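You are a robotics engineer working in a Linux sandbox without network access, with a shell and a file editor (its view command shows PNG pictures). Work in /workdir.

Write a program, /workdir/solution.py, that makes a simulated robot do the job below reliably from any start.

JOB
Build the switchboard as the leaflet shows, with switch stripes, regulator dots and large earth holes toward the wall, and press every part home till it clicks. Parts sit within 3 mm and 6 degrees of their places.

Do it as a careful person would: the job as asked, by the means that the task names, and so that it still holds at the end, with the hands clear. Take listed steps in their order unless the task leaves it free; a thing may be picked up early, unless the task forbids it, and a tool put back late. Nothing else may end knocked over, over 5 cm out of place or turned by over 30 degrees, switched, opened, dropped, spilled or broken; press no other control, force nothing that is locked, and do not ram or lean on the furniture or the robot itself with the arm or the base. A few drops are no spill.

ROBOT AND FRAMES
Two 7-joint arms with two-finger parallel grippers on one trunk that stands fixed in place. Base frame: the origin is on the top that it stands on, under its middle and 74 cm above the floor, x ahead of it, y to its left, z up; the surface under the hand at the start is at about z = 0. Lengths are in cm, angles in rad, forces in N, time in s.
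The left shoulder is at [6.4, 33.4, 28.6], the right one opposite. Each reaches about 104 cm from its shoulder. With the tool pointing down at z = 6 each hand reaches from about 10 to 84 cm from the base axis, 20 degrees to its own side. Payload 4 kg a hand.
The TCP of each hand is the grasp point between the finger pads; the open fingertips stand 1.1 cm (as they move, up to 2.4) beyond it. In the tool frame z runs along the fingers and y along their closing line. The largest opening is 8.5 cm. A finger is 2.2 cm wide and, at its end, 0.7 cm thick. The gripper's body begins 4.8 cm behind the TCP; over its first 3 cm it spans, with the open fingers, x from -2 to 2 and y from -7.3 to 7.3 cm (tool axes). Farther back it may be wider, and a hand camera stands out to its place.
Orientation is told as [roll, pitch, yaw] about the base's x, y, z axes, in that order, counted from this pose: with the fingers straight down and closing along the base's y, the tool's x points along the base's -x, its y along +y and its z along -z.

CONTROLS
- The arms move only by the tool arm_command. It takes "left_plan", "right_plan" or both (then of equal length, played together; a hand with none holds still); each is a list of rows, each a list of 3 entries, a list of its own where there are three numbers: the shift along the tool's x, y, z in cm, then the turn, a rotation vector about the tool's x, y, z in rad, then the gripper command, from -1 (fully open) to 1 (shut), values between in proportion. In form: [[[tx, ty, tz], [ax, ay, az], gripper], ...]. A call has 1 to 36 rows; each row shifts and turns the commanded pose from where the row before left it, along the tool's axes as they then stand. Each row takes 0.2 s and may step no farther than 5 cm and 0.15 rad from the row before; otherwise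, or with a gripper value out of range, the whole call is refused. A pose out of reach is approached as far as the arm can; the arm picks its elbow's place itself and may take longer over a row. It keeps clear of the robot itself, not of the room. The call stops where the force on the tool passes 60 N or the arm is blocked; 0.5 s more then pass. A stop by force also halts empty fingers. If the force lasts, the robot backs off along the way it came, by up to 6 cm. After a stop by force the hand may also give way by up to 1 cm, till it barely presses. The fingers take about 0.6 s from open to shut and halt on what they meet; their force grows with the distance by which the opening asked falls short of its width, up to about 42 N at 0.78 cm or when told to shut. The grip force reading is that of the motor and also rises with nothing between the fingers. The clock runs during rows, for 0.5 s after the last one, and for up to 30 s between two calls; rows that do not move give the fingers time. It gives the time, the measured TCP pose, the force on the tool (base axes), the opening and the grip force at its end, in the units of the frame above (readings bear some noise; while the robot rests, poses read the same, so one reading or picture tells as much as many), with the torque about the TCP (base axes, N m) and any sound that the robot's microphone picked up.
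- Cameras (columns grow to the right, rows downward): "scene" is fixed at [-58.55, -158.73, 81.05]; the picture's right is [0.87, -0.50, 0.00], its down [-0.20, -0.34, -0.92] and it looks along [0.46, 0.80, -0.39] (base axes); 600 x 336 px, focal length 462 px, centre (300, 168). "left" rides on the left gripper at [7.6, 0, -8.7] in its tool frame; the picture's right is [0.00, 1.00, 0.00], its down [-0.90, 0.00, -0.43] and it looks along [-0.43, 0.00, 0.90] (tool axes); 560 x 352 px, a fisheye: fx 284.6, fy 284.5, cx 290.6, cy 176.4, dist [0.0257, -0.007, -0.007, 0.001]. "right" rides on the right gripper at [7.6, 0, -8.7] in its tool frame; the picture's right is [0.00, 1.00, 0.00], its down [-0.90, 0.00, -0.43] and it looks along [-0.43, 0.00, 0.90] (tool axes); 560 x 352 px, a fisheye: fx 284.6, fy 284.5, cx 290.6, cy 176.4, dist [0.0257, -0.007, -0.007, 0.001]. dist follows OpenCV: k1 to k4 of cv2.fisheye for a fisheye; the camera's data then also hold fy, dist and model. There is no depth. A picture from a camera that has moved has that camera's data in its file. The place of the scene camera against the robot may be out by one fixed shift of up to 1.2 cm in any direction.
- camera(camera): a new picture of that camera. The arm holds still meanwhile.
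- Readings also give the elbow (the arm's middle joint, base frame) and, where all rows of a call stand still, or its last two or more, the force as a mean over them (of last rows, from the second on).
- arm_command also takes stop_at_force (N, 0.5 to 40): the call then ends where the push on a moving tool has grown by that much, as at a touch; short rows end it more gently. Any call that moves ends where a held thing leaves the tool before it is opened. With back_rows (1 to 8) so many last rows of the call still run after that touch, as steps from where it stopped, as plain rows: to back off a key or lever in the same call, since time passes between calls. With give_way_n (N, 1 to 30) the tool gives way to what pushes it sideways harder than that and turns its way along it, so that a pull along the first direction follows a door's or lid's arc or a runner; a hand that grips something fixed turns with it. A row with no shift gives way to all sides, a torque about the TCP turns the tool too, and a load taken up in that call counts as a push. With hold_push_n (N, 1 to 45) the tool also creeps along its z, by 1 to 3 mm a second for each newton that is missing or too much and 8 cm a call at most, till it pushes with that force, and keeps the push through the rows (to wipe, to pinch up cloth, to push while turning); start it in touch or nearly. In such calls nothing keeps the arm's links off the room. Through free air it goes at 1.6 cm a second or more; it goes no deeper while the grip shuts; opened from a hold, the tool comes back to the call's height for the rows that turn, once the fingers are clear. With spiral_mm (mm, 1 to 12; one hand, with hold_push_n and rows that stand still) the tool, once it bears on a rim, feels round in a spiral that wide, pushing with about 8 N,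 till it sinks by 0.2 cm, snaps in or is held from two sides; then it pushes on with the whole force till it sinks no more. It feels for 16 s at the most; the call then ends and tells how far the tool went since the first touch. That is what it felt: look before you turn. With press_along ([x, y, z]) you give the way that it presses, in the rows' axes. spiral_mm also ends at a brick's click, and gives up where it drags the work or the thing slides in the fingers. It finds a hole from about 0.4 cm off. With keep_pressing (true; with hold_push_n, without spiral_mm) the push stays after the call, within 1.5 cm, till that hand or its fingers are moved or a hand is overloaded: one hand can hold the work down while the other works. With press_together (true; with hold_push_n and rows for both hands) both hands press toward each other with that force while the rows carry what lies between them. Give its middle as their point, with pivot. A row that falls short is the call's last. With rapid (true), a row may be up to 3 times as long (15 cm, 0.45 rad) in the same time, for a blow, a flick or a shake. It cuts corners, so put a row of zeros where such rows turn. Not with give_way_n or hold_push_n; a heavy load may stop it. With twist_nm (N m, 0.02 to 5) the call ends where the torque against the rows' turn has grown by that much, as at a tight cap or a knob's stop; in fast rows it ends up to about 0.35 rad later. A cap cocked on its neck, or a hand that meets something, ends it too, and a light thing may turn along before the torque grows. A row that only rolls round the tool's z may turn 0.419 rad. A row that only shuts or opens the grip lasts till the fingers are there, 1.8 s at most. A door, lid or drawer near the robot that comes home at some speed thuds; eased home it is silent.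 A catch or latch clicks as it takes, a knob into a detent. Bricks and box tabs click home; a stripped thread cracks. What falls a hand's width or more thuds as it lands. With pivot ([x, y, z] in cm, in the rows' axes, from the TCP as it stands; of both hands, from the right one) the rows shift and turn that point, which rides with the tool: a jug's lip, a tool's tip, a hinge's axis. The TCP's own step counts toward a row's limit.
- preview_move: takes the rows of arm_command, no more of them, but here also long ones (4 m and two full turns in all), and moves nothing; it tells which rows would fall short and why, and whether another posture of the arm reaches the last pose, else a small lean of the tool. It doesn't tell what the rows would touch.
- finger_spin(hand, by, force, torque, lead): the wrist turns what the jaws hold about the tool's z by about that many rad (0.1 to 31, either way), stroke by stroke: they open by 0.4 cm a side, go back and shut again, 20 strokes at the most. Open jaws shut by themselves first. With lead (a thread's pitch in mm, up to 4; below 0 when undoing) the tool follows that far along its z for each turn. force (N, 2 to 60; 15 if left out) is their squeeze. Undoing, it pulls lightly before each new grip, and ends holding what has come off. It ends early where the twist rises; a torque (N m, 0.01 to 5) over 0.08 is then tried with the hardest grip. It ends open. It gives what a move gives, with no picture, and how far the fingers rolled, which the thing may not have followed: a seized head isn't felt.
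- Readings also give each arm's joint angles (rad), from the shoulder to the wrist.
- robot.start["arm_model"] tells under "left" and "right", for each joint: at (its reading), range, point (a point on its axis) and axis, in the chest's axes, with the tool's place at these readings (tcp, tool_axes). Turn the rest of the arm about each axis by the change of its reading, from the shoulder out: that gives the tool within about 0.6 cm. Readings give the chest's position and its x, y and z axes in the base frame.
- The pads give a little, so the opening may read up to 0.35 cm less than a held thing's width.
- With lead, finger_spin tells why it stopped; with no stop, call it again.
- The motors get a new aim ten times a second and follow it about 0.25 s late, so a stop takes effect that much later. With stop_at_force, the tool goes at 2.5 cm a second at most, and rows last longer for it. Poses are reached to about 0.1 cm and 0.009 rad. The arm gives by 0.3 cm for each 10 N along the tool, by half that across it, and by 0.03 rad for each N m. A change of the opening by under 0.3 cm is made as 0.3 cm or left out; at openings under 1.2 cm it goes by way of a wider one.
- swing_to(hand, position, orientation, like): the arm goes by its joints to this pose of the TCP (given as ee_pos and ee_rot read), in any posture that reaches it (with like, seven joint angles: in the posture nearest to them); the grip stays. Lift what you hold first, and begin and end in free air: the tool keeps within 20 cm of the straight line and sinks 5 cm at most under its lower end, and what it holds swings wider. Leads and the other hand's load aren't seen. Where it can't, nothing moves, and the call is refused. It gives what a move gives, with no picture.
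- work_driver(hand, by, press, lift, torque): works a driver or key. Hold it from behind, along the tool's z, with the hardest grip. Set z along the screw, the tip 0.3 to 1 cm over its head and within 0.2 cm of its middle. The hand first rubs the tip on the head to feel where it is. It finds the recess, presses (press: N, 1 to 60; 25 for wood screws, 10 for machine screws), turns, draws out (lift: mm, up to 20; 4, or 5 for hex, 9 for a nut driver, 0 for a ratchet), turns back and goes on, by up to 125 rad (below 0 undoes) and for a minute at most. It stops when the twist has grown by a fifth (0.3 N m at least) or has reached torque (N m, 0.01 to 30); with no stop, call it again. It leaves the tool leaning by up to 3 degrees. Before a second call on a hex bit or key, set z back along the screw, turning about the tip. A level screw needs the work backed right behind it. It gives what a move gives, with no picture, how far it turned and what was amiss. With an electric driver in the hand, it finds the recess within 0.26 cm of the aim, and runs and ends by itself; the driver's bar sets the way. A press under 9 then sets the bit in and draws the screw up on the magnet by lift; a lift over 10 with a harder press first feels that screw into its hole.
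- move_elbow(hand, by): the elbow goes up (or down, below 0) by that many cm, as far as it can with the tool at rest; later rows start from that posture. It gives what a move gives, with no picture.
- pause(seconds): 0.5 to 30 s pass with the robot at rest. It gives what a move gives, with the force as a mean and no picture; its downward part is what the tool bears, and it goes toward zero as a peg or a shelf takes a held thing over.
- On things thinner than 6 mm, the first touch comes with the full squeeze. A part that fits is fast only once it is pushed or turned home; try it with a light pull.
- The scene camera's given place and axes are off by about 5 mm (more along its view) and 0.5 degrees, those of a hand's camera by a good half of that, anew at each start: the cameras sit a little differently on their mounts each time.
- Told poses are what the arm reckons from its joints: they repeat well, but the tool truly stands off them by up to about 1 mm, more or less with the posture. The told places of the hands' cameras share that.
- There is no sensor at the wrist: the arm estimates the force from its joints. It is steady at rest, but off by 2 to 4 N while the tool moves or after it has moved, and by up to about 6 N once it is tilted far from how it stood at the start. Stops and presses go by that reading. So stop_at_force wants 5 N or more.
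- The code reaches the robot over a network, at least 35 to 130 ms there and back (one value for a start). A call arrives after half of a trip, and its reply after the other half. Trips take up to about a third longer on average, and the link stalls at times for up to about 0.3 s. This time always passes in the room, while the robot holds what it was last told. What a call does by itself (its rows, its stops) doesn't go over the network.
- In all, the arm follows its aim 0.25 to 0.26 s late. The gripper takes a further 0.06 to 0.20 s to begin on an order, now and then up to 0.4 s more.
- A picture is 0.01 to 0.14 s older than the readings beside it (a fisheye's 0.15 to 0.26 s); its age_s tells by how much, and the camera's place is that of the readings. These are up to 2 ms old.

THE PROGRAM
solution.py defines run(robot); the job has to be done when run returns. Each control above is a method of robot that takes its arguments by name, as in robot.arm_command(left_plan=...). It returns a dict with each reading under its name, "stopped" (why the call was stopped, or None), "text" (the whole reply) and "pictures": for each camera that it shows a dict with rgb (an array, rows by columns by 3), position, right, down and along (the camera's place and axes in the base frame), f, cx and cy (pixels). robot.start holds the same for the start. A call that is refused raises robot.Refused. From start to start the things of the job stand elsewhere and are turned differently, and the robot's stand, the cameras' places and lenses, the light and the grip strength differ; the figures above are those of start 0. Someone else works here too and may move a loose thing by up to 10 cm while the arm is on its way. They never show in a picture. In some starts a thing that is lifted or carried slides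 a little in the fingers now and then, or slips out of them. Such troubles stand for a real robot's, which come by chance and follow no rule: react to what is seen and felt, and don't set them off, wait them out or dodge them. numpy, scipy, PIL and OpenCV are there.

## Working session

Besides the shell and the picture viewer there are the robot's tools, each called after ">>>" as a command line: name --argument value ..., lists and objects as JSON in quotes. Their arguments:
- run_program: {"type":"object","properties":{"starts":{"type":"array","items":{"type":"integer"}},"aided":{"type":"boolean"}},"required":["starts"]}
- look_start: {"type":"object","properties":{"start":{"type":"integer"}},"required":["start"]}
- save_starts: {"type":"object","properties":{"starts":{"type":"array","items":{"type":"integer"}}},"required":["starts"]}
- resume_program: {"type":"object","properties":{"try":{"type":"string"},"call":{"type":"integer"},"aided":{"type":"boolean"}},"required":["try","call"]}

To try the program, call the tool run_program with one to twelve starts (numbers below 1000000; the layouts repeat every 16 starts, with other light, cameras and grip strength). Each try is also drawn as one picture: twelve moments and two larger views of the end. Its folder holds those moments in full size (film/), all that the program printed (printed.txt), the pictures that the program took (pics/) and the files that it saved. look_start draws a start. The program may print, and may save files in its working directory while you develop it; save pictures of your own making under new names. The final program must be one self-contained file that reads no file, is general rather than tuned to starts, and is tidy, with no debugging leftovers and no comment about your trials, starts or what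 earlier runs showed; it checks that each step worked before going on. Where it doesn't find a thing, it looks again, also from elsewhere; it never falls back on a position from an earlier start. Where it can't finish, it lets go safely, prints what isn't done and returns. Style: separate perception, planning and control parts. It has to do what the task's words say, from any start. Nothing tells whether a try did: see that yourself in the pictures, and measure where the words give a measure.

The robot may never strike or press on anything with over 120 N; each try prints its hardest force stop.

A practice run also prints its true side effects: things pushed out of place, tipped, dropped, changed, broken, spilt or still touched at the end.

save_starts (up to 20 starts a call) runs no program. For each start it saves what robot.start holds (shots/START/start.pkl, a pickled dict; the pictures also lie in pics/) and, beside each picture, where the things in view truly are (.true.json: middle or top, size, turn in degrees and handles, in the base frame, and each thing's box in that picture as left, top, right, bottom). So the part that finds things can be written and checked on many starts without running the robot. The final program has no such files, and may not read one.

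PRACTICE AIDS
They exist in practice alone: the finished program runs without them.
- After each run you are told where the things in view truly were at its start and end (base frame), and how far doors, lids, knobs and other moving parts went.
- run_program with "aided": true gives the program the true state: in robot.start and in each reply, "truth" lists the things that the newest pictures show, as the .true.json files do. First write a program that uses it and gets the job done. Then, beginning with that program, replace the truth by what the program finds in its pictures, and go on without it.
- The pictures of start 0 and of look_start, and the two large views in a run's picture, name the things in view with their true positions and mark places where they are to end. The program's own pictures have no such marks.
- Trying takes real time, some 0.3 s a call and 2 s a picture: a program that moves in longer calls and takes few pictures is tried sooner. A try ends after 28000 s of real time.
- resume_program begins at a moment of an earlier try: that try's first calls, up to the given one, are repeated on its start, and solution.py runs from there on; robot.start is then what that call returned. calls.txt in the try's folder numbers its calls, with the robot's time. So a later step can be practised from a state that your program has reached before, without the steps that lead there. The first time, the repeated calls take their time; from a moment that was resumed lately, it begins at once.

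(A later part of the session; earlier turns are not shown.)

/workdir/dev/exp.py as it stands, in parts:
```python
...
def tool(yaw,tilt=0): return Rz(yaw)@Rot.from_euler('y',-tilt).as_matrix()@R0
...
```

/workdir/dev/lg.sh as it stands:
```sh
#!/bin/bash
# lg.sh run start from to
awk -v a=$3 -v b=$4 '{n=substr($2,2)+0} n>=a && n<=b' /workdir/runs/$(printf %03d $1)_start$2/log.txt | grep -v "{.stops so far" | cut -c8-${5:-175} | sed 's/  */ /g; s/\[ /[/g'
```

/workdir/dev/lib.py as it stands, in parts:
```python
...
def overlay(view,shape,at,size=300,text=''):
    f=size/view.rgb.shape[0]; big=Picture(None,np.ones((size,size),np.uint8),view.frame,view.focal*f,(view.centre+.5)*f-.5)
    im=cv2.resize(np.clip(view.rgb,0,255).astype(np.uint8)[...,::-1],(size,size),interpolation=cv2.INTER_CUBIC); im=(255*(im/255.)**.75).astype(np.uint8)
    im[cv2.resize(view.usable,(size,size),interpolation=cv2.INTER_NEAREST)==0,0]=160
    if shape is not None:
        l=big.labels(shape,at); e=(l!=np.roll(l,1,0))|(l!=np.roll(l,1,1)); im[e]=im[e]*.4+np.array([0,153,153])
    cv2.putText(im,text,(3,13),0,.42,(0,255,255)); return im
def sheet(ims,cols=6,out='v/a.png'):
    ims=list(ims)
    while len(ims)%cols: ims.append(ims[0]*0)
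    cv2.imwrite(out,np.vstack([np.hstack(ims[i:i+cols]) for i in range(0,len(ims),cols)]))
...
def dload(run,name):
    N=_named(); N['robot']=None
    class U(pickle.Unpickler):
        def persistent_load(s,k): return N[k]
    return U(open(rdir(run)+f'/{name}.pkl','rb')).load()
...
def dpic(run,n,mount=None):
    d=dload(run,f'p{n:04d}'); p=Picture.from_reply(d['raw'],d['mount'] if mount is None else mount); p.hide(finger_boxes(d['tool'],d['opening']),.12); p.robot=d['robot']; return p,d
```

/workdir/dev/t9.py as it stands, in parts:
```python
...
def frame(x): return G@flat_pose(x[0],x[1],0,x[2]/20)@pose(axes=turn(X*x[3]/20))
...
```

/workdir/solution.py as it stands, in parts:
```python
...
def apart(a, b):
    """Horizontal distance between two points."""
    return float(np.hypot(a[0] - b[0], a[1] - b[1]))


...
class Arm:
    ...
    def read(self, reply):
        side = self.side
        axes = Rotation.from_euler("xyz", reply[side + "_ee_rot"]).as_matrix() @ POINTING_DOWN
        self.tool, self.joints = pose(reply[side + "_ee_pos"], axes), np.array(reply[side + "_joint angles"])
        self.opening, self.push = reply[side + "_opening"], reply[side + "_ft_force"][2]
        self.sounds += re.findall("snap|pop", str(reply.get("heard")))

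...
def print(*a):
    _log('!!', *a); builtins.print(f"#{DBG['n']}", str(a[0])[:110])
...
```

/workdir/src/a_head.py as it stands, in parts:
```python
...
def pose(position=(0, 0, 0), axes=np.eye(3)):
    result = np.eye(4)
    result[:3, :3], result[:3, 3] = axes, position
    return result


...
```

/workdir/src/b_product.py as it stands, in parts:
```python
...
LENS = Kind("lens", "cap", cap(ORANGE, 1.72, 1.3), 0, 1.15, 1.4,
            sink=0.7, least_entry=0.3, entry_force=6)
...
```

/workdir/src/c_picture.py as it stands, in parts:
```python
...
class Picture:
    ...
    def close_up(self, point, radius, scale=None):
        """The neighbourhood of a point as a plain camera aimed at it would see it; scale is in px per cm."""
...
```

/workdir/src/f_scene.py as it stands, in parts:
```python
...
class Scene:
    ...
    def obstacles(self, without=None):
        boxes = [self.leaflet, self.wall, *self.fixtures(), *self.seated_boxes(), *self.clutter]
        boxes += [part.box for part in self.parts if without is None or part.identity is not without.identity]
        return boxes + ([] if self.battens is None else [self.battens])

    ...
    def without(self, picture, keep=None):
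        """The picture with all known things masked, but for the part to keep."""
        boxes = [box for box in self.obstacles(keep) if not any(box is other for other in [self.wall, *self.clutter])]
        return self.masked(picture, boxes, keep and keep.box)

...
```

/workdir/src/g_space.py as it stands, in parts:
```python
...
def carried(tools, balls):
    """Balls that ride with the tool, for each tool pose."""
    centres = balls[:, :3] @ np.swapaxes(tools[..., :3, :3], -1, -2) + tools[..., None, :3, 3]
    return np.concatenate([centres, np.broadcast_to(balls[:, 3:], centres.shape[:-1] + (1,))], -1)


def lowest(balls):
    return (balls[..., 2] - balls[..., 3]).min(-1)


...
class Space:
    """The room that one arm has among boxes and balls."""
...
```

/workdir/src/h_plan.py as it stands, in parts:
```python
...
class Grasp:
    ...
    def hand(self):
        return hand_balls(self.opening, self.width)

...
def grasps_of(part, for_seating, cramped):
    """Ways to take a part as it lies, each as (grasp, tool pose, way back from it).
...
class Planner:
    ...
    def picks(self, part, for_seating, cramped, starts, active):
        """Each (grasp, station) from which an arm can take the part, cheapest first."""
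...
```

>>> run_program --starts '[5,6,8,9,10,11,12,13,14,15]' --aided true

```text
start 5: the program ran to its end; ended at 2601 s after 1320 calls; force stops 0; side effects: none; picture: runs/017_start5/film.png
truly, at the start (base frame, cm): white switch module middle [46.2, 51.2, 1.1], turned 72.0 degrees; white switch module middle [57.2, 40.9, 1.1], turned -11.0 degrees; white switch module middle [75.0, 45.2, 1.1], turned 159.0 degrees; grey blank module middle [66.9, 65.5, 1.1], turned 104.0 degrees; white switch module middle [65.2, 31.4, 1.1], turned 80.0 degrees; white switch module middle [64.4, 55.4, 1.1], turned 153.0 degrees; regulator module middle [36.3, 41.0, 2.0], turned 154.0 degrees; outlet module middle [24.8, 34.5, 1.5], turned 154.0 degrees; red switch module middle [62.1, 46.2, 1.1], turned -51.0 degrees; indicator module middle [89.7, 42.9, 1.1], turned -9.0 degrees; grey blank module middle [83.9, 37.3, 1.1], turned 140.0 degrees; red switch module middle [87.2, 25.3, 1.1], turned 167.0 degrees; outlet module middle [-0.1, 14.7, 1.5], turned 118.0 degrees; regulator grip middle [56.1, 50.5, 0.8], turned 170.0 degrees; orange lens middle [64.4, 39.7, 0.7], turned -42.0 degrees; switchboard cover middle [22.1, 5.0, 2.0], turned -127.0 degrees
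truly, at the end (base frame, cm): white switch module middle [54.3, 27.7, 4.9], turned -135.0 degrees; white switch module middle [52.7, 26.1, 4.9], turned -135.0 degrees; white switch module middle [35.7, 15.6, 2.3], turned -12.0 degrees; grey blank module middle [49.5, 22.9, 4.7], turned 45.0 degrees; white switch module middle [51.1, 24.5, 4.9], turned -135.0 degrees; white switch module middle [47.8, 21.2, 4.9], turned -135.0 degrees; regulator module middle [36.3, 41.0, 2.0], turned 154.0 degrees; outlet module middle [24.8, 34.5, 1.5], turned 154.0 degrees; red switch module middle [62.1, 46.2, 1.1], turned -51.0 degrees; indicator module middle [89.7, 42.9, 1.1], turned -9.0 degrees; grey blank module middle [83.9, 37.3, 1.1], turned 140.0 degrees; red switch module middle [87.2, 25.3, 1.1], turned 167.0 degrees; outlet module middle [-0.1, 14.7, 1.5], turned 118.0 degrees; regulator grip middle [56.1, 50.5, 0.8], turned 170.0 degrees; orange lens middle [64.4, 39.7, 0.7], turned -42.0 degrees; switchboard cover middle [22.0, 4.9, 2.0], turned -128.0 degrees
#354 Trying again, since dropped to the table.
#526 Trying again, since no white switch is to be found.
#691 Trying again, since no white switch is to be found.
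#859 Trying again, since no white switch is to be found.
#1025 Trying again, since no white switch is to be found.
#1185 Trying again, since no white switch is to be found.
TIME LIMIT

start 6: the program ran to its end; ended at 910 s after 538 calls; force stops 0; side effects: none; picture: runs/017_start6/film.png
truly, at the start (base frame, cm): white switch module middle [64.7, 38.7, 1.1], turned 35.0 degrees; white switch module middle [54.6, 42.5, 1.1], turned 60.0 degrees; white switch module middle [71.9, 44.9, 1.1], turned 137.0 degrees; grey blank module middle [58.5, 49.2, 1.1], turned -177.0 degrees; white switch module middle [65.6, 58.7, 1.1], turned -118.0 degrees; white switch module middle [42.1, 45.2, 1.1], turned 87.0 degrees; regulator module middle [19.7, 36.7, 2.0], turned 46.0 degrees; outlet module middle [13.5, 17.4, 1.5], turned 123.0 degrees; red switch module middle [75.9, 37.6, 1.1], turned -149.0 degrees; indicator module middle [30.9, 31.2, 1.1], turned -48.0 degrees; grey blank module middle [49.7, 61.8, 1.1], turned -8.0 degrees; red switch module middle [57.6, 17.9, 1.1], turned -64.0 degrees; outlet module middle [8.5, 10.1, 1.5], turned -151.0 degrees; regulator grip middle [69.6, 52.9, 0.8], turned -52.0 degrees; orange lens middle [52.6, 55.8, 0.7], turned 87.0 degrees; switchboard cover middle [29.7, 3.1, 2.0], turned -148.0 degrees
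truly, at the end (base frame, cm): white switch module middle [52.7, 26.1, 4.9], turned -135.0 degrees; white switch module middle [54.3, 27.7, 4.9], turned -135.0 degrees; white switch module middle [47.8, 21.2, 5.0], turned -135.0 degrees; grey blank module middle [49.5, 22.9, 4.7], turned 45.0 degrees; white switch module middle [46.2, 19.6, 4.9], turned -135.0 degrees; white switch module middle [51.1, 24.5, 4.9], turned -135.0 degrees; regulator module middle [43.7, 17.2, 5.2], turned -135.0 degrees; outlet module middle [48.2, 32.3, 4.7], turned -135.0 degrees; red switch module middle [41.4, 30.6, 6.3], turned -165.0 degrees; indicator module middle [30.8, 31.2, 1.1], turned -47.0 degrees; grey blank module middle [49.7, 61.8, 1.1], turned -8.0 degrees; red switch module middle [57.6, 17.9, 1.1], turned -64.0 degrees; outlet module middle [8.5, 10.1, 1.5], turned -151.0 degrees; regulator grip middle [69.6, 52.9, 0.8], turned -52.0 degrees; orange lens middle [52.6, 55.8, 0.7], turned 87.0 degrees; switchboard cover middle [29.7, 3.1, 2.0], turned -148.0 degrees
#236 Trying again, since the blank slipped out of the fingers.
#502 Trying again, since dropped to the table.

start 8: the program ran to its end; ended at 863 s after 499 calls; force stops 0; side effects: none; picture: runs/017_start8/film.png
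truly, at the start (base frame, cm): white switch module middle [32.4, 36.4, 1.1], turned -32.0 degrees; white switch module middle [39.2, 42.7, 1.1], turned 22.0 degrees; white switch module middle [54.6, 32.8, 1.1], turned 52.0 degrees; grey blank module middle [52.1, 48.8, 1.1], turned -40.0 degrees; white switch module middle [45.7, 38.1, 1.1], turned -7.0 degrees; white switch module middle [66.5, 20.6, 1.1], turned -75.0 degrees; regulator module middle [8.8, 6.6, 2.0], turned -29.0 degrees; outlet module middle [25.9, 24.1, 1.5], turned -121.0 degrees; red switch module middle [71.8, 48.1, 1.1], turned 18.0 degrees; indicator module middle [74.0, 35.5, 1.1], turned -141.0 degrees; grey blank module middle [55.2, 43.8, 1.1], turned 177.0 degrees; red switch module middle [52.0, 11.8, 1.1], turned 1.0 degrees; outlet module middle [12.1, 20.8, 1.5], turned 179.0 degrees; regulator grip middle [60.9, 26.1, 0.8], turned 101.0 degrees; orange lens middle [71.0, 31.3, 0.7], turned 160.0 degrees; switchboard cover middle [17.6, -5.6, 2.0], turned -134.0 degrees
truly, at the end (base frame, cm): white switch module middle [39.1, 12.5, 4.9], turned -135.0 degrees; white switch module middle [44.0, 17.5, 4.9], turned -135.0 degrees; white switch module middle [40.8, 14.2, 4.9], turned -135.0 degrees; grey blank module middle [42.4, 15.8, 4.7], turned -135.0 degrees; white switch module middle [45.6, 19.0, 4.9], turned -135.0 degrees; white switch module middle [47.3, 20.7, 4.9], turned -135.0 degrees; regulator module middle [36.7, 10.1, 5.2], turned -135.0 degrees; outlet module middle [41.2, 25.2, 5.7], turned -135.0 degrees; red switch module middle [71.8, 48.1, 1.1], turned 18.0 degrees; indicator module middle [74.0, 35.5, 1.1], turned -141.0 degrees; grey blank module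 middle [55.2, 43.8, 1.1], turned 177.0 degrees; red switch module middle [52.0, 11.8, 1.1], turned 1.0 degrees; outlet module middle [12.1, 20.8, 1.5], turned 179.0 degrees; regulator grip middle [60.9, 26.1, 0.8], turned 101.0 degrees; orange lens middle [71.0, 31.3, 0.7], turned 160.0 degrees; switchboard cover middle [17.6, -5.6, 2.0], turned -134.0 degrees
#96 Trying again, since the white switch slipped out of the fingers.
#155 Trying again, since the fingers did not get the white switch.

start 9: the program ran to its end; ended at 1401 s after 823 calls; force stops 0; side effects: none; picture: runs/017_start9/film.png
truly, at the start (base frame, cm): white switch module middle [13.3, -13.5, 1.1], turned -45.0 degrees; white switch module middle [21.0, -4.0, 1.1], turned -137.0 degrees; white switch module middle [30.2, -7.9, 1.1], turned 50.0 degrees; grey blank module middle [13.3, 2.8, 1.1], turned -101.0 degrees; white switch module middle [13.2, 15.4, 1.1], turned -156.0 degrees; white switch module middle [24.4, 8.1, 1.1], turned 104.0 degrees; regulator module middle [44.2, -55.8, 2.0], turned -97.0 degrees; outlet module middle [63.7, -67.4, 1.5], turned 152.0 degrees; red switch module middle [28.2, -37.5, 1.1], turned -96.0 degrees; indicator module middle [31.6, 0.3, 1.1], turned 52.0 degrees; grey blank module middle [25.4, -10.9, 1.1], turned 64.0 degrees; red switch module middle [9.1, -7.8, 1.1], turned 156.0 degrees; outlet module middle [54.9, -61.5, 1.5], turned -141.0 degrees; regulator grip middle [32.9, 9.2, 0.8], turned -171.0 degrees; orange lens middle [22.7, -20.2, 0.7], turned 7.0 degrees; switchboard cover middle [64.1, -36.3, 2.0], turned -46.0 degrees
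truly, at the end (base frame, cm): white switch module middle [45.9, -19.3, 4.9], turned -45.0 degrees; white switch module middle [39.4, -12.8, 4.9], turned -45.0 degrees; white switch module middle [47.5, -21.0, 4.9], turned -45.0 degrees; grey blank module middle [44.3, -17.7, 4.7], turned -45.0 degrees; white switch module middle [42.7, -16.1, 4.9], turned -45.0 degrees; white switch module middle [41.0, -14.5, 4.9], turned -45.0 degrees; regulator module middle [50.0, -23.4, 5.2], turned -45.0 degrees; outlet module middle [44.7, -28.7, 4.7], turned -45.0 degrees; red switch module middle [37.4, -21.4, 4.9], turned -45.0 degrees; indicator module middle [39.0, -23.0, 5.0], turned 135.0 degrees; grey blank module middle [40.6, -24.7, 4.7], turned 135.0 degrees; red switch module middle [42.2, -26.3, 4.9], turned -45.0 degrees; outlet module middle [34.9, -19.0, 4.7], turned -45.0 degrees; regulator grip middle [50.0, -23.4, 6.9], turned -175.0 degrees; orange lens middle [39.0, -23.0, 6.8], turned 129.0 degrees; switchboard cover middle [64.1, -36.3, 2.0], turned -46.0 degrees
#278 Trying again, since the fingers did not get the white switch.
#307 Trying again, since the white switch slipped out of the fingers.
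#320 Trying again, since the white switch slipped out of the fingers.
#563 Trying again, since the indicator slipped out of the fingers.
#809 Trying again, since no hand can take a cover.
#810 Trying again, since no hand can take a cover.
#811 Trying again, since no hand can take a cover.
#812 Trying again, since no hand can take a cover.
#813 Trying again, since no hand can take a cover.
#814 Trying again, since no hand can take a cover.
#815 Trying again, since no hand can take a cover.
#816 Trying again, since no hand can take a cover.
#817 Trying again, since no hand can take a cover.
#818 Stopped, since no hand can take a cover.
#820 Not fitted: cover

start 10: the program ran to its end; ended at 1551 s after 881 calls; force stops 0; side effects: none; picture: runs/017_start10/film.png
truly, at the start (base frame, cm): white switch module middle [48.2, -26.3, 1.1], turned -45.0 degrees; white switch module middle [26.3, -55.1, 1.1], turned 28.0 degrees; white switch module middle [52.5, -32.2, 1.1], turned 125.0 degrees; grey blank module middle [71.3, -63.0, 1.1], turned -128.0 degrees; white switch module middle [68.8, -52.3, 1.1], turned -172.0 degrees; white switch module middle [63.1, -57.6, 1.1], turned -129.0 degrees; regulator module middle [42.0, -22.4, 2.0], turned -51.0 degrees; outlet module middle [12.9, -43.0, 1.5], turned -54.0 degrees; red switch module middle [49.5, -67.8, 1.1], turned 109.0 degrees; indicator module middle [61.6, -32.7, 1.1], turned -168.0 degrees; grey blank module middle [44.5, -57.4, 1.1], turned -49.0 degrees; red switch module middle [55.0, -73.7, 1.1], turned 78.0 degrees; outlet module middle [28.9, 5.1, 1.5], turned 136.0 degrees; regulator grip middle [53.7, -55.7, 0.8], turned -36.0 degrees; orange lens middle [37.9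, -54.5, 0.7], turned 22.0 degrees; switchboard cover middle [15.2, -20.1, 2.0], turned 133.0 degrees
truly, at the end (base frame, cm): white switch module middle [34.9, -47.2, 4.9], turned 135.0 degrees; white switch module middle [28.4, -40.7, 5.0], turned 135.0 degrees; white switch module middle [33.3, -45.6, 4.9], turned 135.0 degrees; grey blank module middle [33.7, -35.4, 4.7], turned -45.0 degrees; white switch module middle [26.8, -39.1, 4.9], turned 135.0 degrees; white switch module middle [31.6, -44.0, 5.0], turned 135.0 degrees; regulator module middle [24.3, -36.7, 5.2], turned 135.0 degrees; outlet module middle [29.6, -31.3, 4.7], turned 135.0 degrees; red switch module middle [37.0, -38.6, 4.9], turned 135.0 degrees; indicator module middle [35.3, -37.0, 5.0], turned -45.0 degrees; grey blank module middle [30.0, -42.3, 4.7], turned -45.0 degrees; red switch module middle [32.1, -33.8, 4.9], turned 135.0 degrees; outlet module middle [39.4, -41.1, 4.7], turned 135.0 degrees; regulator grip middle [53.7, -55.7, 0.8], turned -36.0 degrees; orange lens middle [37.9, -54.5, 0.7], turned 22.0 degrees; switchboard cover middle [15.2, -20.1, 2.0], turned 133.0 degrees
#240 Trying again, since the blank slipped out of the fingers.
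#649 Trying again, since the outlet slipped out of the fingers.
#714 Trying again, since the lens cannot be made out.
#747 Trying again, since the lens cannot be made out.
#780 Trying again, since the lens cannot be made out.
#813 Trying again, since the lens cannot be made out.
#873 Trying again, since no hand can take a lens.
#874 Trying again, since no hand can take a lens.
#875 Trying again, since no hand can take a lens.
#876 Trying again, since no hand can take a lens.
#877 Trying again, since no hand can take a lens.
#878 Stopped, since no hand can take a lens.
#880 Not fitted: lens, regulator grip, cover

start 11: the program ran to its end; ended at 795 s after 416 calls; force stops 0; side effects: none; picture: runs/017_start11/film.png
truly, at the start (base frame, cm): white switch module middle [34.8, -34.2, 1.1], turned -162.0 degrees; white switch module middle [28.9, -5.7, 1.1], turned 84.0 degrees; white switch module middle [22.4, -13.8, 1.1], turned -59.0 degrees; grey blank module middle [13.1, -7.2, 1.5], turned -35.0 degrees; white switch module middle [7.8, 7.2, 1.1], turned -73.0 degrees; white switch module middle [40.7, -2.3, 1.1], turned 98.0 degrees; regulator module middle [65.0, -56.9, 2.0], turned 30.0 degrees; outlet module middle [61.6, -48.9, 1.5], turned -118.0 degrees; red switch module middle [36.0, 3.4, 1.1], turned 166.0 degrees; indicator module middle [48.0, -45.3, 1.1], turned -13.0 degrees; grey blank module middle [17.6, -22.4, 1.1], turned 129.0 degrees; red switch module middle [51.4, -11.2, 1.1], turned 4.0 degrees; outlet module middle [51.3, -53.1, 1.5], turned 178.0 degrees; regulator grip middle [14.3, 2.0, 0.8], turned 48.0 degrees; orange lens middle [23.0, 1.4, 0.7], turned -177.0 degrees; switchboard cover middle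 [74.4, -43.2, 2.0], turned -43.0 degrees
truly, at the end (base frame, cm): white switch module middle [44.6, -18.0, 4.9], turned -45.0 degrees; white switch module middle [46.1, -19.7, 4.9], turned -45.0 degrees; white switch module middle [43.0, -16.4, 4.9], turned -45.0 degrees; grey blank module middle [47.8, -21.3, 4.7], turned 135.0 degrees; white switch module middle [51.4, -24.9, 6.1], turned -45.0 degrees; white switch module middle [49.4, -22.9, 4.9], turned -45.0 degrees; regulator module middle [65.0, -56.9, 2.0], turned 30.0 degrees; outlet module middle [61.6, -48.9, 1.5], turned -118.0 degrees; red switch module middle [36.0, 3.4, 1.1], turned 166.0 degrees; indicator module middle [48.0, -45.3, 1.1], turned -13.0 degrees; grey blank module middle [17.6, -22.4, 1.1], turned 129.0 degrees; red switch module middle [51.4, -11.2, 1.1], turned 4.0 degrees; outlet module middle [51.3, -53.1, 1.5], turned 178.0 degrees; regulator grip middle [14.3, 2.0, 0.8], turned 48.0 degrees; orange lens middle [23.0, 1.4, 0.7], turned -177.0 degrees; switchboard cover middle [74.4, -43.2, 2.0], turned -43.0 degrees
#75 Trying again, since the white switch slipped out of the fingers.

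start 12: the program ran to its end; ended at 1044 s after 618 calls; force stops 0; side effects: none; picture: runs/017_start12/film.png
truly, at the start (base frame, cm): white switch module middle [28.9, -31.9, 1.1], turned -125.0 degrees; white switch module middle [48.7, -5.9, 1.1], turned -129.0 degrees; white switch module middle [35.8, 20.3, 1.1], turned 113.0 degrees; grey blank module middle [26.3, 1.7, 1.1], turned 51.0 degrees; white switch module middle [28.6, -12.1, 1.1], turned 46.0 degrees; white switch module middle [18.6, -29.8, 1.1], turned -34.0 degrees; regulator module middle [48.8, -57.2, 2.0], turned -80.0 degrees; outlet module middle [57.8, -16.6, 1.5], turned -157.0 degrees; red switch module middle [37.8, -5.3, 1.1], turned -75.0 degrees; indicator module middle [35.9, -36.2, 1.1], turned -2.0 degrees; grey blank module middle [32.9, 7.1, 1.1], turned 154.0 degrees; red switch module middle [19.7, -20.1, 1.1], turned -78.0 degrees; outlet module middle [43.1, -41.3, 1.5], turned -66.0 degrees; regulator grip middle [12.0, -16.5, 0.8], turned -6.0 degrees; orange lens middle [7.2, -3.7, 0.7], turned 177.0 degrees; switchboard cover middle [70.5, -42.9, 2.0], turned -60.0 degrees
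truly, at the end (base frame, cm): white switch module middle [46.2, -19.6, 4.9], turned -45.0 degrees; white switch module middle [49.5, -22.9, 4.9], turned -45.0 degrees; white switch module middle [42.9, -16.4, 4.9], turned -45.0 degrees; grey blank module middle [44.2, -28.2, 4.7], turned -45.0 degrees; white switch module middle [44.5, -18.0, 4.9], turned -45.0 degrees; white switch module middle [51.1, -24.5, 4.9], turned -45.0 degrees; regulator module middle [53.5, -27.0, 5.2], turned -45.0 degrees; outlet module middle [57.8, -16.6, 1.5], turned -157.0 degrees; red switch module middle [40.9, -24.9, 4.9], turned -45.0 degrees; indicator module middle [42.5, -26.6, 5.0], turned 135.0 degrees; grey blank module middle [47.8, -21.2, 4.7], turned 135.0 degrees; red switch module middle [47.9, -31.9, 5.0], turned 155.0 degrees; outlet module middle [38.4, -22.5, 4.7], turned -45.0 degrees; regulator grip middle [12.0, -16.5, 0.8], turned -6.0 degrees; orange lens middle [7.2, -3.7, 0.7], turned 177.0 degrees; switchboard cover middle [70.5, -42.9, 2.0], turned -60.0 degrees

start 13: the program ran to its end; ended at 899 s after 537 calls; force stops 0; side effects: none; picture: runs/017_start13/film.png
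truly, at the start (base frame, cm): white switch module middle [23.8, -3.7, 1.1], turned -82.0 degrees; white switch module middle [30.9, -28.0, 1.1], turned -155.0 degrees; white switch module middle [30.3, 19.6, 1.1], turned 120.0 degrees; grey blank module middle [22.2, -24.6, 1.1], turned 157.0 degrees; white switch module middle [10.5, -11.5, 1.1], turned 0.0 degrees; white switch module middle [30.7, -11.9, 1.1], turned -87.0 degrees; regulator module middle [57.0, -60.2, 2.0], turned 66.0 degrees; outlet module middle [56.7, -48.8, 1.5], turned 105.0 degrees; red switch module middle [9.6, 0.3, 1.1], turned -118.0 degrees; indicator module middle [42.5, -40.5, 1.1], turned -89.0 degrees; grey blank module middle [52.8, -9.0, 1.1], turned 103.0 degrees; red switch module middle [40.1, 8.1, 1.1], turned -66.0 degrees; outlet module middle [73.9, -61.5, 1.5], turned -141.0 degrees; regulator grip middle [12.9, -28.0, 0.8], turned -3.0 degrees; orange lens middle [34.7, -4.3, 0.7], turned 130.0 degrees; switchboard cover middle [74.8, -40.0, 2.0], turned -40.0 degrees
truly, at the end (base frame, cm): white switch module middle [44.6, -18.0, 4.9], turned -45.0 degrees; white switch module middle [51.1, -24.5, 4.9], turned -45.0 degrees; white switch module middle [46.2, -19.6, 4.9], turned -45.0 degrees; grey blank module middle [47.8, -21.3, 4.7], turned -45.0 degrees; white switch module middle [49.5, -22.9, 4.9], turned -45.0 degrees; white switch module middle [43.0, -16.4, 4.9], turned -45.0 degrees; regulator module middle [53.5, -27.0, 5.2], turned -45.0 degrees; outlet module middle [38.4, -22.5, 4.7], turned -45.0 degrees; red switch module middle [9.6, 0.3, 1.1], turned -118.0 degrees; indicator module middle [42.8, -26.5, 6.4], turned -45.0 degrees; grey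 blank module middle [52.8, -9.0, 1.1], turned 103.0 degrees; red switch module middle [40.9, -24.9, 4.9], turned -45.0 degrees; outlet module middle [73.9, -61.5, 1.5], turned -141.0 degrees; regulator grip middle [12.9, -28.0, 0.8], turned -3.0 degrees; orange lens middle [34.7, -4.3, 0.7], turned 130.0 degrees; switchboard cover middle [74.8, -40.0, 2.0], turned -40.0 degrees

start 14: the program ran to its end; ended at 739 s after 431 calls; force stops 0; side effects: none; picture: runs/017_start14/film.png
truly, at the start (base frame, cm): white switch module middle [31.2, 19.1, 1.1], turned -87.0 degrees; white switch module middle [23.7, -39.7, 1.1], turned -77.0 degrees; white switch module middle [29.2, -4.6, 1.1], turned -128.0 degrees; grey blank module middle [23.8, 7.3, 1.1], turned 84.0 degrees; white switch module middle [20.9, -16.7, 1.1], turned -86.0 degrees; white switch module middle [11.2, 3.1, 1.1], turned -83.0 degrees; regulator module middle [51.2, -59.7, 2.0], turned 50.0 degrees; outlet module middle [57.7, -13.1, 1.5], turned -129.0 degrees; red switch module middle [32.0, 4.0, 1.1], turned 49.0 degrees; indicator module middle [35.5, -37.0, 1.1], turned 110.0 degrees; grey blank module middle [17.4, 15.0, 1.1], turned 94.0 degrees; red switch module middle [20.3, -4.8, 1.1], turned -36.0 degrees; outlet module middle [52.6, -69.1, 1.5], turned 12.0 degrees; regulator grip middle [7.9, -17.3, 0.8], turned 23.0 degrees; orange lens middle [36.6, -8.4, 0.7], turned 151.0 degrees; switchboard cover middle [73.3, -47.8, 2.0], turned -30.0 degrees
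truly, at the end (base frame, cm): white switch module middle [49.5, -22.9, 4.9], turned -45.0 degrees; white switch module middle [46.2, -19.7, 4.9], turned -45.0 degrees; white switch module middle [43.0, -16.4, 4.9], turned -45.0 degrees; grey blank module middle [47.8, -21.3, 4.7], turned 135.0 degrees; white switch module middle [44.6, -18.0, 4.9], turned -45.0 degrees; white switch module middle [51.1, -24.5, 4.9], turned -45.0 degrees; regulator module middle [53.5, -27.0, 5.2], turned -45.0 degrees; outlet module middle [38.5, -22.6, 5.7], turned -45.0 degrees; red switch module middle [32.0, 4.0, 1.1], turned 49.0 degrees; indicator module middle [35.5, -37.0, 1.1], turned 110.0 degrees; grey blank module middle [17.4, 15.0, 1.1], turned 94.0 degrees; red switch module middle [20.3, -4.8, 1.1], turned -36.0 degrees; outlet module middle [52.6, -69.1, 1.5], turned 12.0 degrees; regulator grip middle [7.9, -17.3, 0.8], turned 23.0 degrees; orange lens middle [36.6, -8.4, 0.7], turned 151.0 degrees; switchboard cover middle [73.3, -47.8, 2.0], turned -30.0 degrees

start 15: the program ran to its end; ended at 894 s after 511 calls; force stops 2, the hardest at 60 N; side effects: none; picture: runs/017_start15/film.png
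truly, at the start (base frame, cm): white switch module middle [20.5, 14.6, 1.1], turned -125.0 degrees; white switch module middle [19.0, -33.4, 1.1], turned 154.0 degrees; white switch module middle [32.1, 8.4, 1.1], turned -145.0 degrees; grey blank module middle [12.4, -11.6, 1.1], turned 76.0 degrees; white switch module middle [24.4, -5.4, 1.1], turned 137.0 degrees; white switch module middle [37.1, 0.6, 1.1], turned 137.0 degrees; regulator module middle [70.9, -65.2, 2.0], turned -17.0 degrees; outlet module middle [26.9, -45.8, 1.5], turned -28.0 degrees; red switch module middle [35.8, -34.4, 1.1], turned 60.0 degrees; indicator module middle [40.3, 19.2, 1.1], turned 37.0 degrees; grey blank module middle [29.7, -11.8, 1.1], turned -127.0 degrees; red switch module middle [14.9, -22.4, 1.1], turned -135.0 degrees; outlet module middle [47.2, -54.4, 1.5], turned -90.0 degrees; regulator grip middle [22.0, -13.9, 0.8], turned -179.0 degrees; orange lens middle [26.1, -30.3, 0.7], turned 41.0 degrees; switchboard cover middle [69.2, -41.0, 2.0], turned -59.0 degrees
truly, at the end (base frame, cm): white switch module middle [46.2, -19.6, 4.9], turned -45.0 degrees; white switch module middle [49.5, -22.9, 4.9], turned -45.0 degrees; white switch module middle [51.1, -24.5, 4.9], turned -45.0 degrees; grey blank module middle [12.4, -11.6, 1.1], turned 76.0 degrees; white switch module middle [43.0, -16.4, 4.9], turned -45.0 degrees; white switch module middle [44.6, -18.0, 4.9], turned -45.0 degrees; regulator module middle [53.5, -27.0, 5.2], turned -45.0 degrees; outlet module middle [26.9, -45.8, 1.5], turned -28.0 degrees; red switch module middle [44.1, -28.2, 4.9], turned -45.0 degrees; indicator module middle [40.3, 19.2, 1.1], turned 37.0 degrees;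 grey blank module middle [47.8, -21.2, 4.7], turned -45.0 degrees; red switch module middle [14.9, -22.4, 1.1], turned -135.0 degrees; outlet module middle [38.4, -22.5, 4.7], turned -45.0 degrees; regulator grip middle [22.0, -13.9, 0.8], turned -179.0 degrees; orange lens middle [26.1, -30.3, 0.7], turned 41.0 degrees; switchboard cover middle [69.2, -41.0, 2.0], turned -59.0 degrees
#89 Trying again, since the fingers did not get the white switch.
#197 Trying again, since the white switch slipped out of the fingers.
```

```bash
cd /workdir; grep -h "DROP" runs/017*/log.txt | cut -c8-170 | sed 's/np.float64//g'; for s in 6 8 9 10 11 15; do grep -B2 "slipped" runs/017_start$s/log.txt | grep -v "!!" | cut -c8-90 | tr '\n' '|'; echo; done
```

```text
#403 DROP 5 white switch [ 0.    0.   -1.09] [('white sw', [0.5, 0.0, 2.9], 39, 0)]
#606 DROP 11 red switch [ 0.    0.   -0.79] [('red swit', [3.0, 0.1, 1.8], 82, 200)]
#524 DROP 9 indicator [ 0.    0.   -1.73] [('indicato', [0.2, 0.3, 3.2], 14, 1)]
#418 DROP 7 outlet [ 0.    0.   -1.11] [('outlet m', [0.1, -0.0, 2.5], 26, 0)]
#454 DROP 7 outlet [ 0.    0.   -1.02] [('outlet m', [0.0, 0.0, 1.6], 0, 0)]
#498 DROP 8 red switch [ 3.38 -3.15  1.  ] [('red swit', [4.6, 0.0, 1.7], 0, 0)]
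#354 DROP 5 white switch [-1.27 -1.49  1.  ] []
#502 DROP 8 red switch [-0.22  2.42  1.  ] []
#523 DROP 8 red switch [-0.22  2.42  1.  ] [('red swit', [2.5, -3.6, 3.1], 86, -30)]
#487 DROP 7 outlet [ 0.    0.   -1.88] [('outlet m', [0.0, 0.1, 2.5], 26, 0)]
#768 DROP 13 lens [ 0.    0.   -1.69] [('orange l', [-0.0, 0.1, 0.8], 0, 174)]
#800 DROP 14 regulator grip [ 0.    0.   -0.38] [('regulato', [0.0, -0.0, 0.9], 0, -130)]
#232 take l blank at [58.42 47.19  1.47] up 1.00 tilt 0 w 4.5/5.8 cost 6 doubt 16.2|#236   ~ swing_to {'stopped': 'stopped (left hand): the held thing left the tool; t|
#92 take l white switch at [41.9  54.23  1.75] up 1.00 tilt 0 w 4.5/5.8 cost 5 doub|#96   ~ swing_to {'stopped': 'stopped (left hand): the held thing left the tool; th|
#302 take r white switch at [21.77  8.02  1.1 ] up 0.07 tilt -28 w 4.5/5.8 cost 68 |#307   ~ swing_to {'stopped': 'stopped (right hand): the held thing left the tool; ||#316 take l white switch at [22.94 -3.81  1.13] up 0.07 tilt -28 w 4.5/5.8 cost 86 |#320   ~ swing_to {'stopped': 'stopped (left hand): the held thing left the tool; t||#559 take r indicator at [ 40.02 -52.85   1.88] up 1.00 tilt 0 w 4.5/5.8 cost 8 dou|#563   ~ swing_to {'stopped': 'stopped (right hand): the held thing left the tool; |
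#236 take r blank at [ 44.51 -57.38   1.02] up 0.07 tilt 0 w 4.5/5.8 cost 85 doubt |#240   ~ swing_to {'stopped': 'stopped (right hand): the held thing left the tool; ||#649   ~ arm_command {'stopped': 'stopped in row 10 (right hand): the held thing le|#649   feel 6 STOP left [-0.08  0.05  2.67] push -0.7|
#71 take r white switch at [ 22.31 -13.8    1.1 ] up 0.07 tilt -28 w 4.5/5.8 cost 5|#75   ~ swing_to {'stopped': 'stopped (right hand): the held thing left the tool; t|
#193 take r white switch at [32.13  8.43  1.08] up 0.07 tilt -28 w 4.5/5.8 cost 53 |#197   ~ swing_to {'stopped': 'stopped (right hand): the held thing left the tool; |
```

```bash
cd /workdir && stat -c '%y %n' solution.py runs/017_start5/log.txt runs/017_start11/log.txt runs/017_start11/p00[0-1]*.pkl | cut -c12-19,36- | head -5; bash dev/lg.sh 16 4 310 320 130; bash dev/lg.sh 17 10 636 655 130; cat > /tmp/v.py <<'EOF'
exec(open('/workdir/dev/lib.py').read())
import re
for dn in sorted(glob.glob('runs/01[5-7]*')):
    r=re.match(r'runs/(\d+)_start(\d+)',dn); run=(int(r[1]),int(r[2])); L=open(dn+'/log.txt').read().split('\n')
    for i,l in enumerate(L):
        if 'slipped' in l:
            tk=[x for x in L[:i] if ' take ' in x][-1]; n=int(l.split('#')[1].split()[0]); c=np.array(re.search(r'at \[(.*?)\]',tk)[1].split(),float)
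            job=dload(run,f't{n:04d}'); a=job.arm
            known=[p.centre for p in job.scene.parts]; new=None
            for f in sorted(glob.glob(dn+'/p*.pkl')):
                if int(f[-8:-4])>n:
                    for t in dload(run,f[-9:-4])['truth']:
                        if t['centre'][2]<4 and min(apart(t['centre'],k) for k in known)>2: new=t
                    if new or int(f[-8:-4])>n+60: break
            print(run,n,'dt',round(float(l.split()[0])-float(tk.split()[0]),1),'from',c[:2].round(),'to',tk.split('->')[1].split('|')[0].strip(),'tool',a.tool[:3,3].round(),'landed',new and (new['centre'],new['tilt']))
EOF
python /tmp/v.py
```

```text
04:32:41 solution.py
05:22:07 runs/017_start5/log.txt
04:50:25 runs/017_start11/log.txt
04:36:25 runs/017_start11/p0004.pkl
04:36:28 runs/017_start11/p0007.pkl
#312 take l white switch at [65.21 54.21 1.07] up 0.07 tilt 0 w 4.5/5.8 cost 87 doubt 6.8 -> [55.13 59.48] 0 | true white 
#318 hold fit 0.68 d [-0.09 -0.01 0.07] rot [-0.1 -0.7 0.2] | true white switc d=[0.05 0.1 0.11] yaw -124.0 tilt 85
#320 ~ arm_command {'stopped': 'stopped in row 10 (left hand): the held thing left the tool; the commanded pose is now th
#320 feel 6 STOP left [-0.02 -0.05 2.56] push -0.2
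#320 !! Trying again, since the white switch slipped out of the fingers.
#640 take r outlet at [13.05 -43.08 1.58] up 1.00 tilt -28 w 4.5/5.8 cost 70 doubt 59.4 -> [43.54 -22.13] -28 | true ou
#647 hold fit 0.69 d [0.03 -0.01 0.06] rot [-0.1 -0.5 0.1] | true outlet modu d=[-0.06 0.03 -0.1 ] yaw -29.0 tilt 0
#649 ~ arm_command {'stopped': 'stopped in row 10 (right hand): the held thing left the tool; the commanded pose is now t
#649 feel 6 STOP left [-0.08 0.05 2.67] push -0.7
#649 !! Trying again, since the outlet slipped out of the fingers.
#651 === seat 12 outlet
#655 view r [12. -24. 36.] 4
(15, 0) 179 dt 7.8 from [37. 16.] to seat 0 tool [39.  2. 12.] landed ([38.6, 11.3, 1.1], 86)
(16, 4) 170 dt 10.6 from [79. 30.] to [40.5  56.43] 58 tool [42. 56. 10.] landed ([37.4, 50.7, 1.5], 175)
(16, 4) 320 dt 12.3 from [65. 54.] to [55.13 59.48] 0 tool [56. 62.  5.] landed ([57.4, 65.3, 1.5], 175)
(17, 10) 240 dt 8.1 from [ 45. -57.] to [ 59.32 -45.23] 0 tool [ 57. -44.   9.] landed ([48.7, -35.5, 1.1], 86)
(17, 10) 649 dt 14.9 from [ 13. -43.] to [ 43.54 -22.13] -28 tool [ 44. -22.   6.] landed ([41.0, -20.8, 1.5], 0)
(17, 11) 75 dt 8.4 from [ 22. -14.] to [ 37.72 -53.65] 58 tool [ 30. -15.  12.] landed ([27.1, -13.4, 1.1], 86)
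(17, 15) 197 dt 12.1 from [32.  8.] to [36.1  -1.83] 58 tool [33.  1.  8.] landed ([36.3, 1.2, 1.1], 86)
(17, 6) 236 dt 7.2 from [58. 47.] to seat 0 tool [57. 37. 12.] landed ([57.5, 39.8, 1.5], 0)
(17, 8) 96 dt 7.8 from [42. 54.] to seat 0 tool [46. 45. 12.] landed ([44.6, 47.4, 1.7], 0)
(17, 9) 307 dt 13.6 from [22.  8.] to [16.04 19.31] 58 tool [16. 15.  9.] landed ([23.6, 11.2, 1.1], 86)
(17, 9) 320 dt 7.8 from [23. -4.] to [18.87 -0.49] 58 tool [19.  4. 14.] landed ([16.1, 5.4, 1.1], 86)
(17, 9) 563 dt 8.2 from [ 40. -53.] to seat 0 tool [ 43. -39.  12.] landed ([42.7, -39.1, 1.1], 86)
```

```bash
cd /workdir && grep -B4 "passed its limit" runs/017_start15/log.txt | cut -c8-110; cat > /tmp/v.py <<'EOF'
exec(open('/workdir/dev/lib.py').read())
job=dload((17,9),'t0809'); sc=job.scene; pl=job.planner
for p in sc.parts: print(p.kind.name,p.centre,p.pose[2,:3],len(p.failed),p.age,p.distance)
print([(b.frame[:3,3],b.half) for b in sc.clutter])
p=sc.parts[0]; starts={s:a.joints for s,a in job.arms.items()}
for fs in (True,False):
  for cr in (False,True): print(fs,cr,[(s.side,round(s.cost)) for g,s in pl.picks(p,fs,cr,starts,pl.active)][:5])
g,tool,_=grasps_of(p,True,False)[0]; print(tool[:3,3],lowest(carried(tool,g.hand())))
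for b in sc.obstacles(p):
    gap=Space('right',job.arms['right'].kinematics,[b]).gap(carried(tool[None],g.hand()))
    if gap<1: print(b.frame[:3,3],b.half,gap)
print('lens'); ims=[]
for t in ('t0714','t0873'):
  job=dload((17,10),t); sc=job.scene
  for p in sc.parts: print(p.kind.name,p.centre,p.pose[2,:3],len(p.failed),p.age,p.distance,p.misses)
for f in sorted(glob.glob('runs/017_start10/p0*.pkl')):
    n=int(f[-8:-4])
    if 680<n<716 or 840<n<875:
        pic,d=dpic((17,10),n); q=[q for q in d['parts'] if q.kind is LENS]; sc.parts=d['parts']
        P=np.array([37.9,-54.5,.7]); al=sc.without(pic,q[0] if q else None); al.usable=np.maximum(al.usable,0)
        ims.append(overlay(al.close_up(P,6,20),LENS.shape if q else None,q and q[0].pose,260,f'{n} {np.linalg.norm(pic.eye-P):.0f}'))
sheet(ims[:12],6)
EOF
python /tmp/v.py
```

```text
#137     push 23.8 z 9.22
#138     push 30.4 z 9.22
#139     push 37.0 z 9.21
#140     push 43.3 z 9.2
#141   ~ arm_command {'stopped': 'stopped in row 1 (right hand): the force on the tool passed its limit

#285   feel 22 STOP left [ 0.1  -0.03  1.13] push 0.2
#288     push 18.1 z 8.89
#289     push 24.3 z 8.89
#290     push 30.2 z 8.88
#291   ~ arm_command {'stopped': 'stopped in row 1 (right hand): the force on the tool passed its limit
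cover [ 63.99 -35.8    1.59] [-0.01 -0.01  1.  ] 0 104 39.90877553104105
[]
True False []
True True []
False False []
False True []
[ 63.19 -34.96   3.94] 1.5833762073453777
[ 63.66 -36.85   0.8 ] [9.5 8.8 0.8] [-0.02]
lens
cover [ 15.12 -20.04   1.88] [0.   0.01 1.  ] 0 8 23.42301403294807 0
regulator grip [ 53.67 -55.69   0.76] [0. 0. 1.] 0 0 23.726064222117778 0
lens [ 37.87 -54.4    0.64] [0. 0. 1.] 0 51 inf 1
cover [ 15.16 -20.24   1.97] [-0.  0.  1.] 0 101 36.78255037309984 0
regulator grip [ 53.7  -55.69   0.76] [0. 0. 1.] 0 23 23.58893185249529 0
lens [ 37.86 -54.47   0.65] [0. 0. 1.] 0 99 35.93077644201967 0
```

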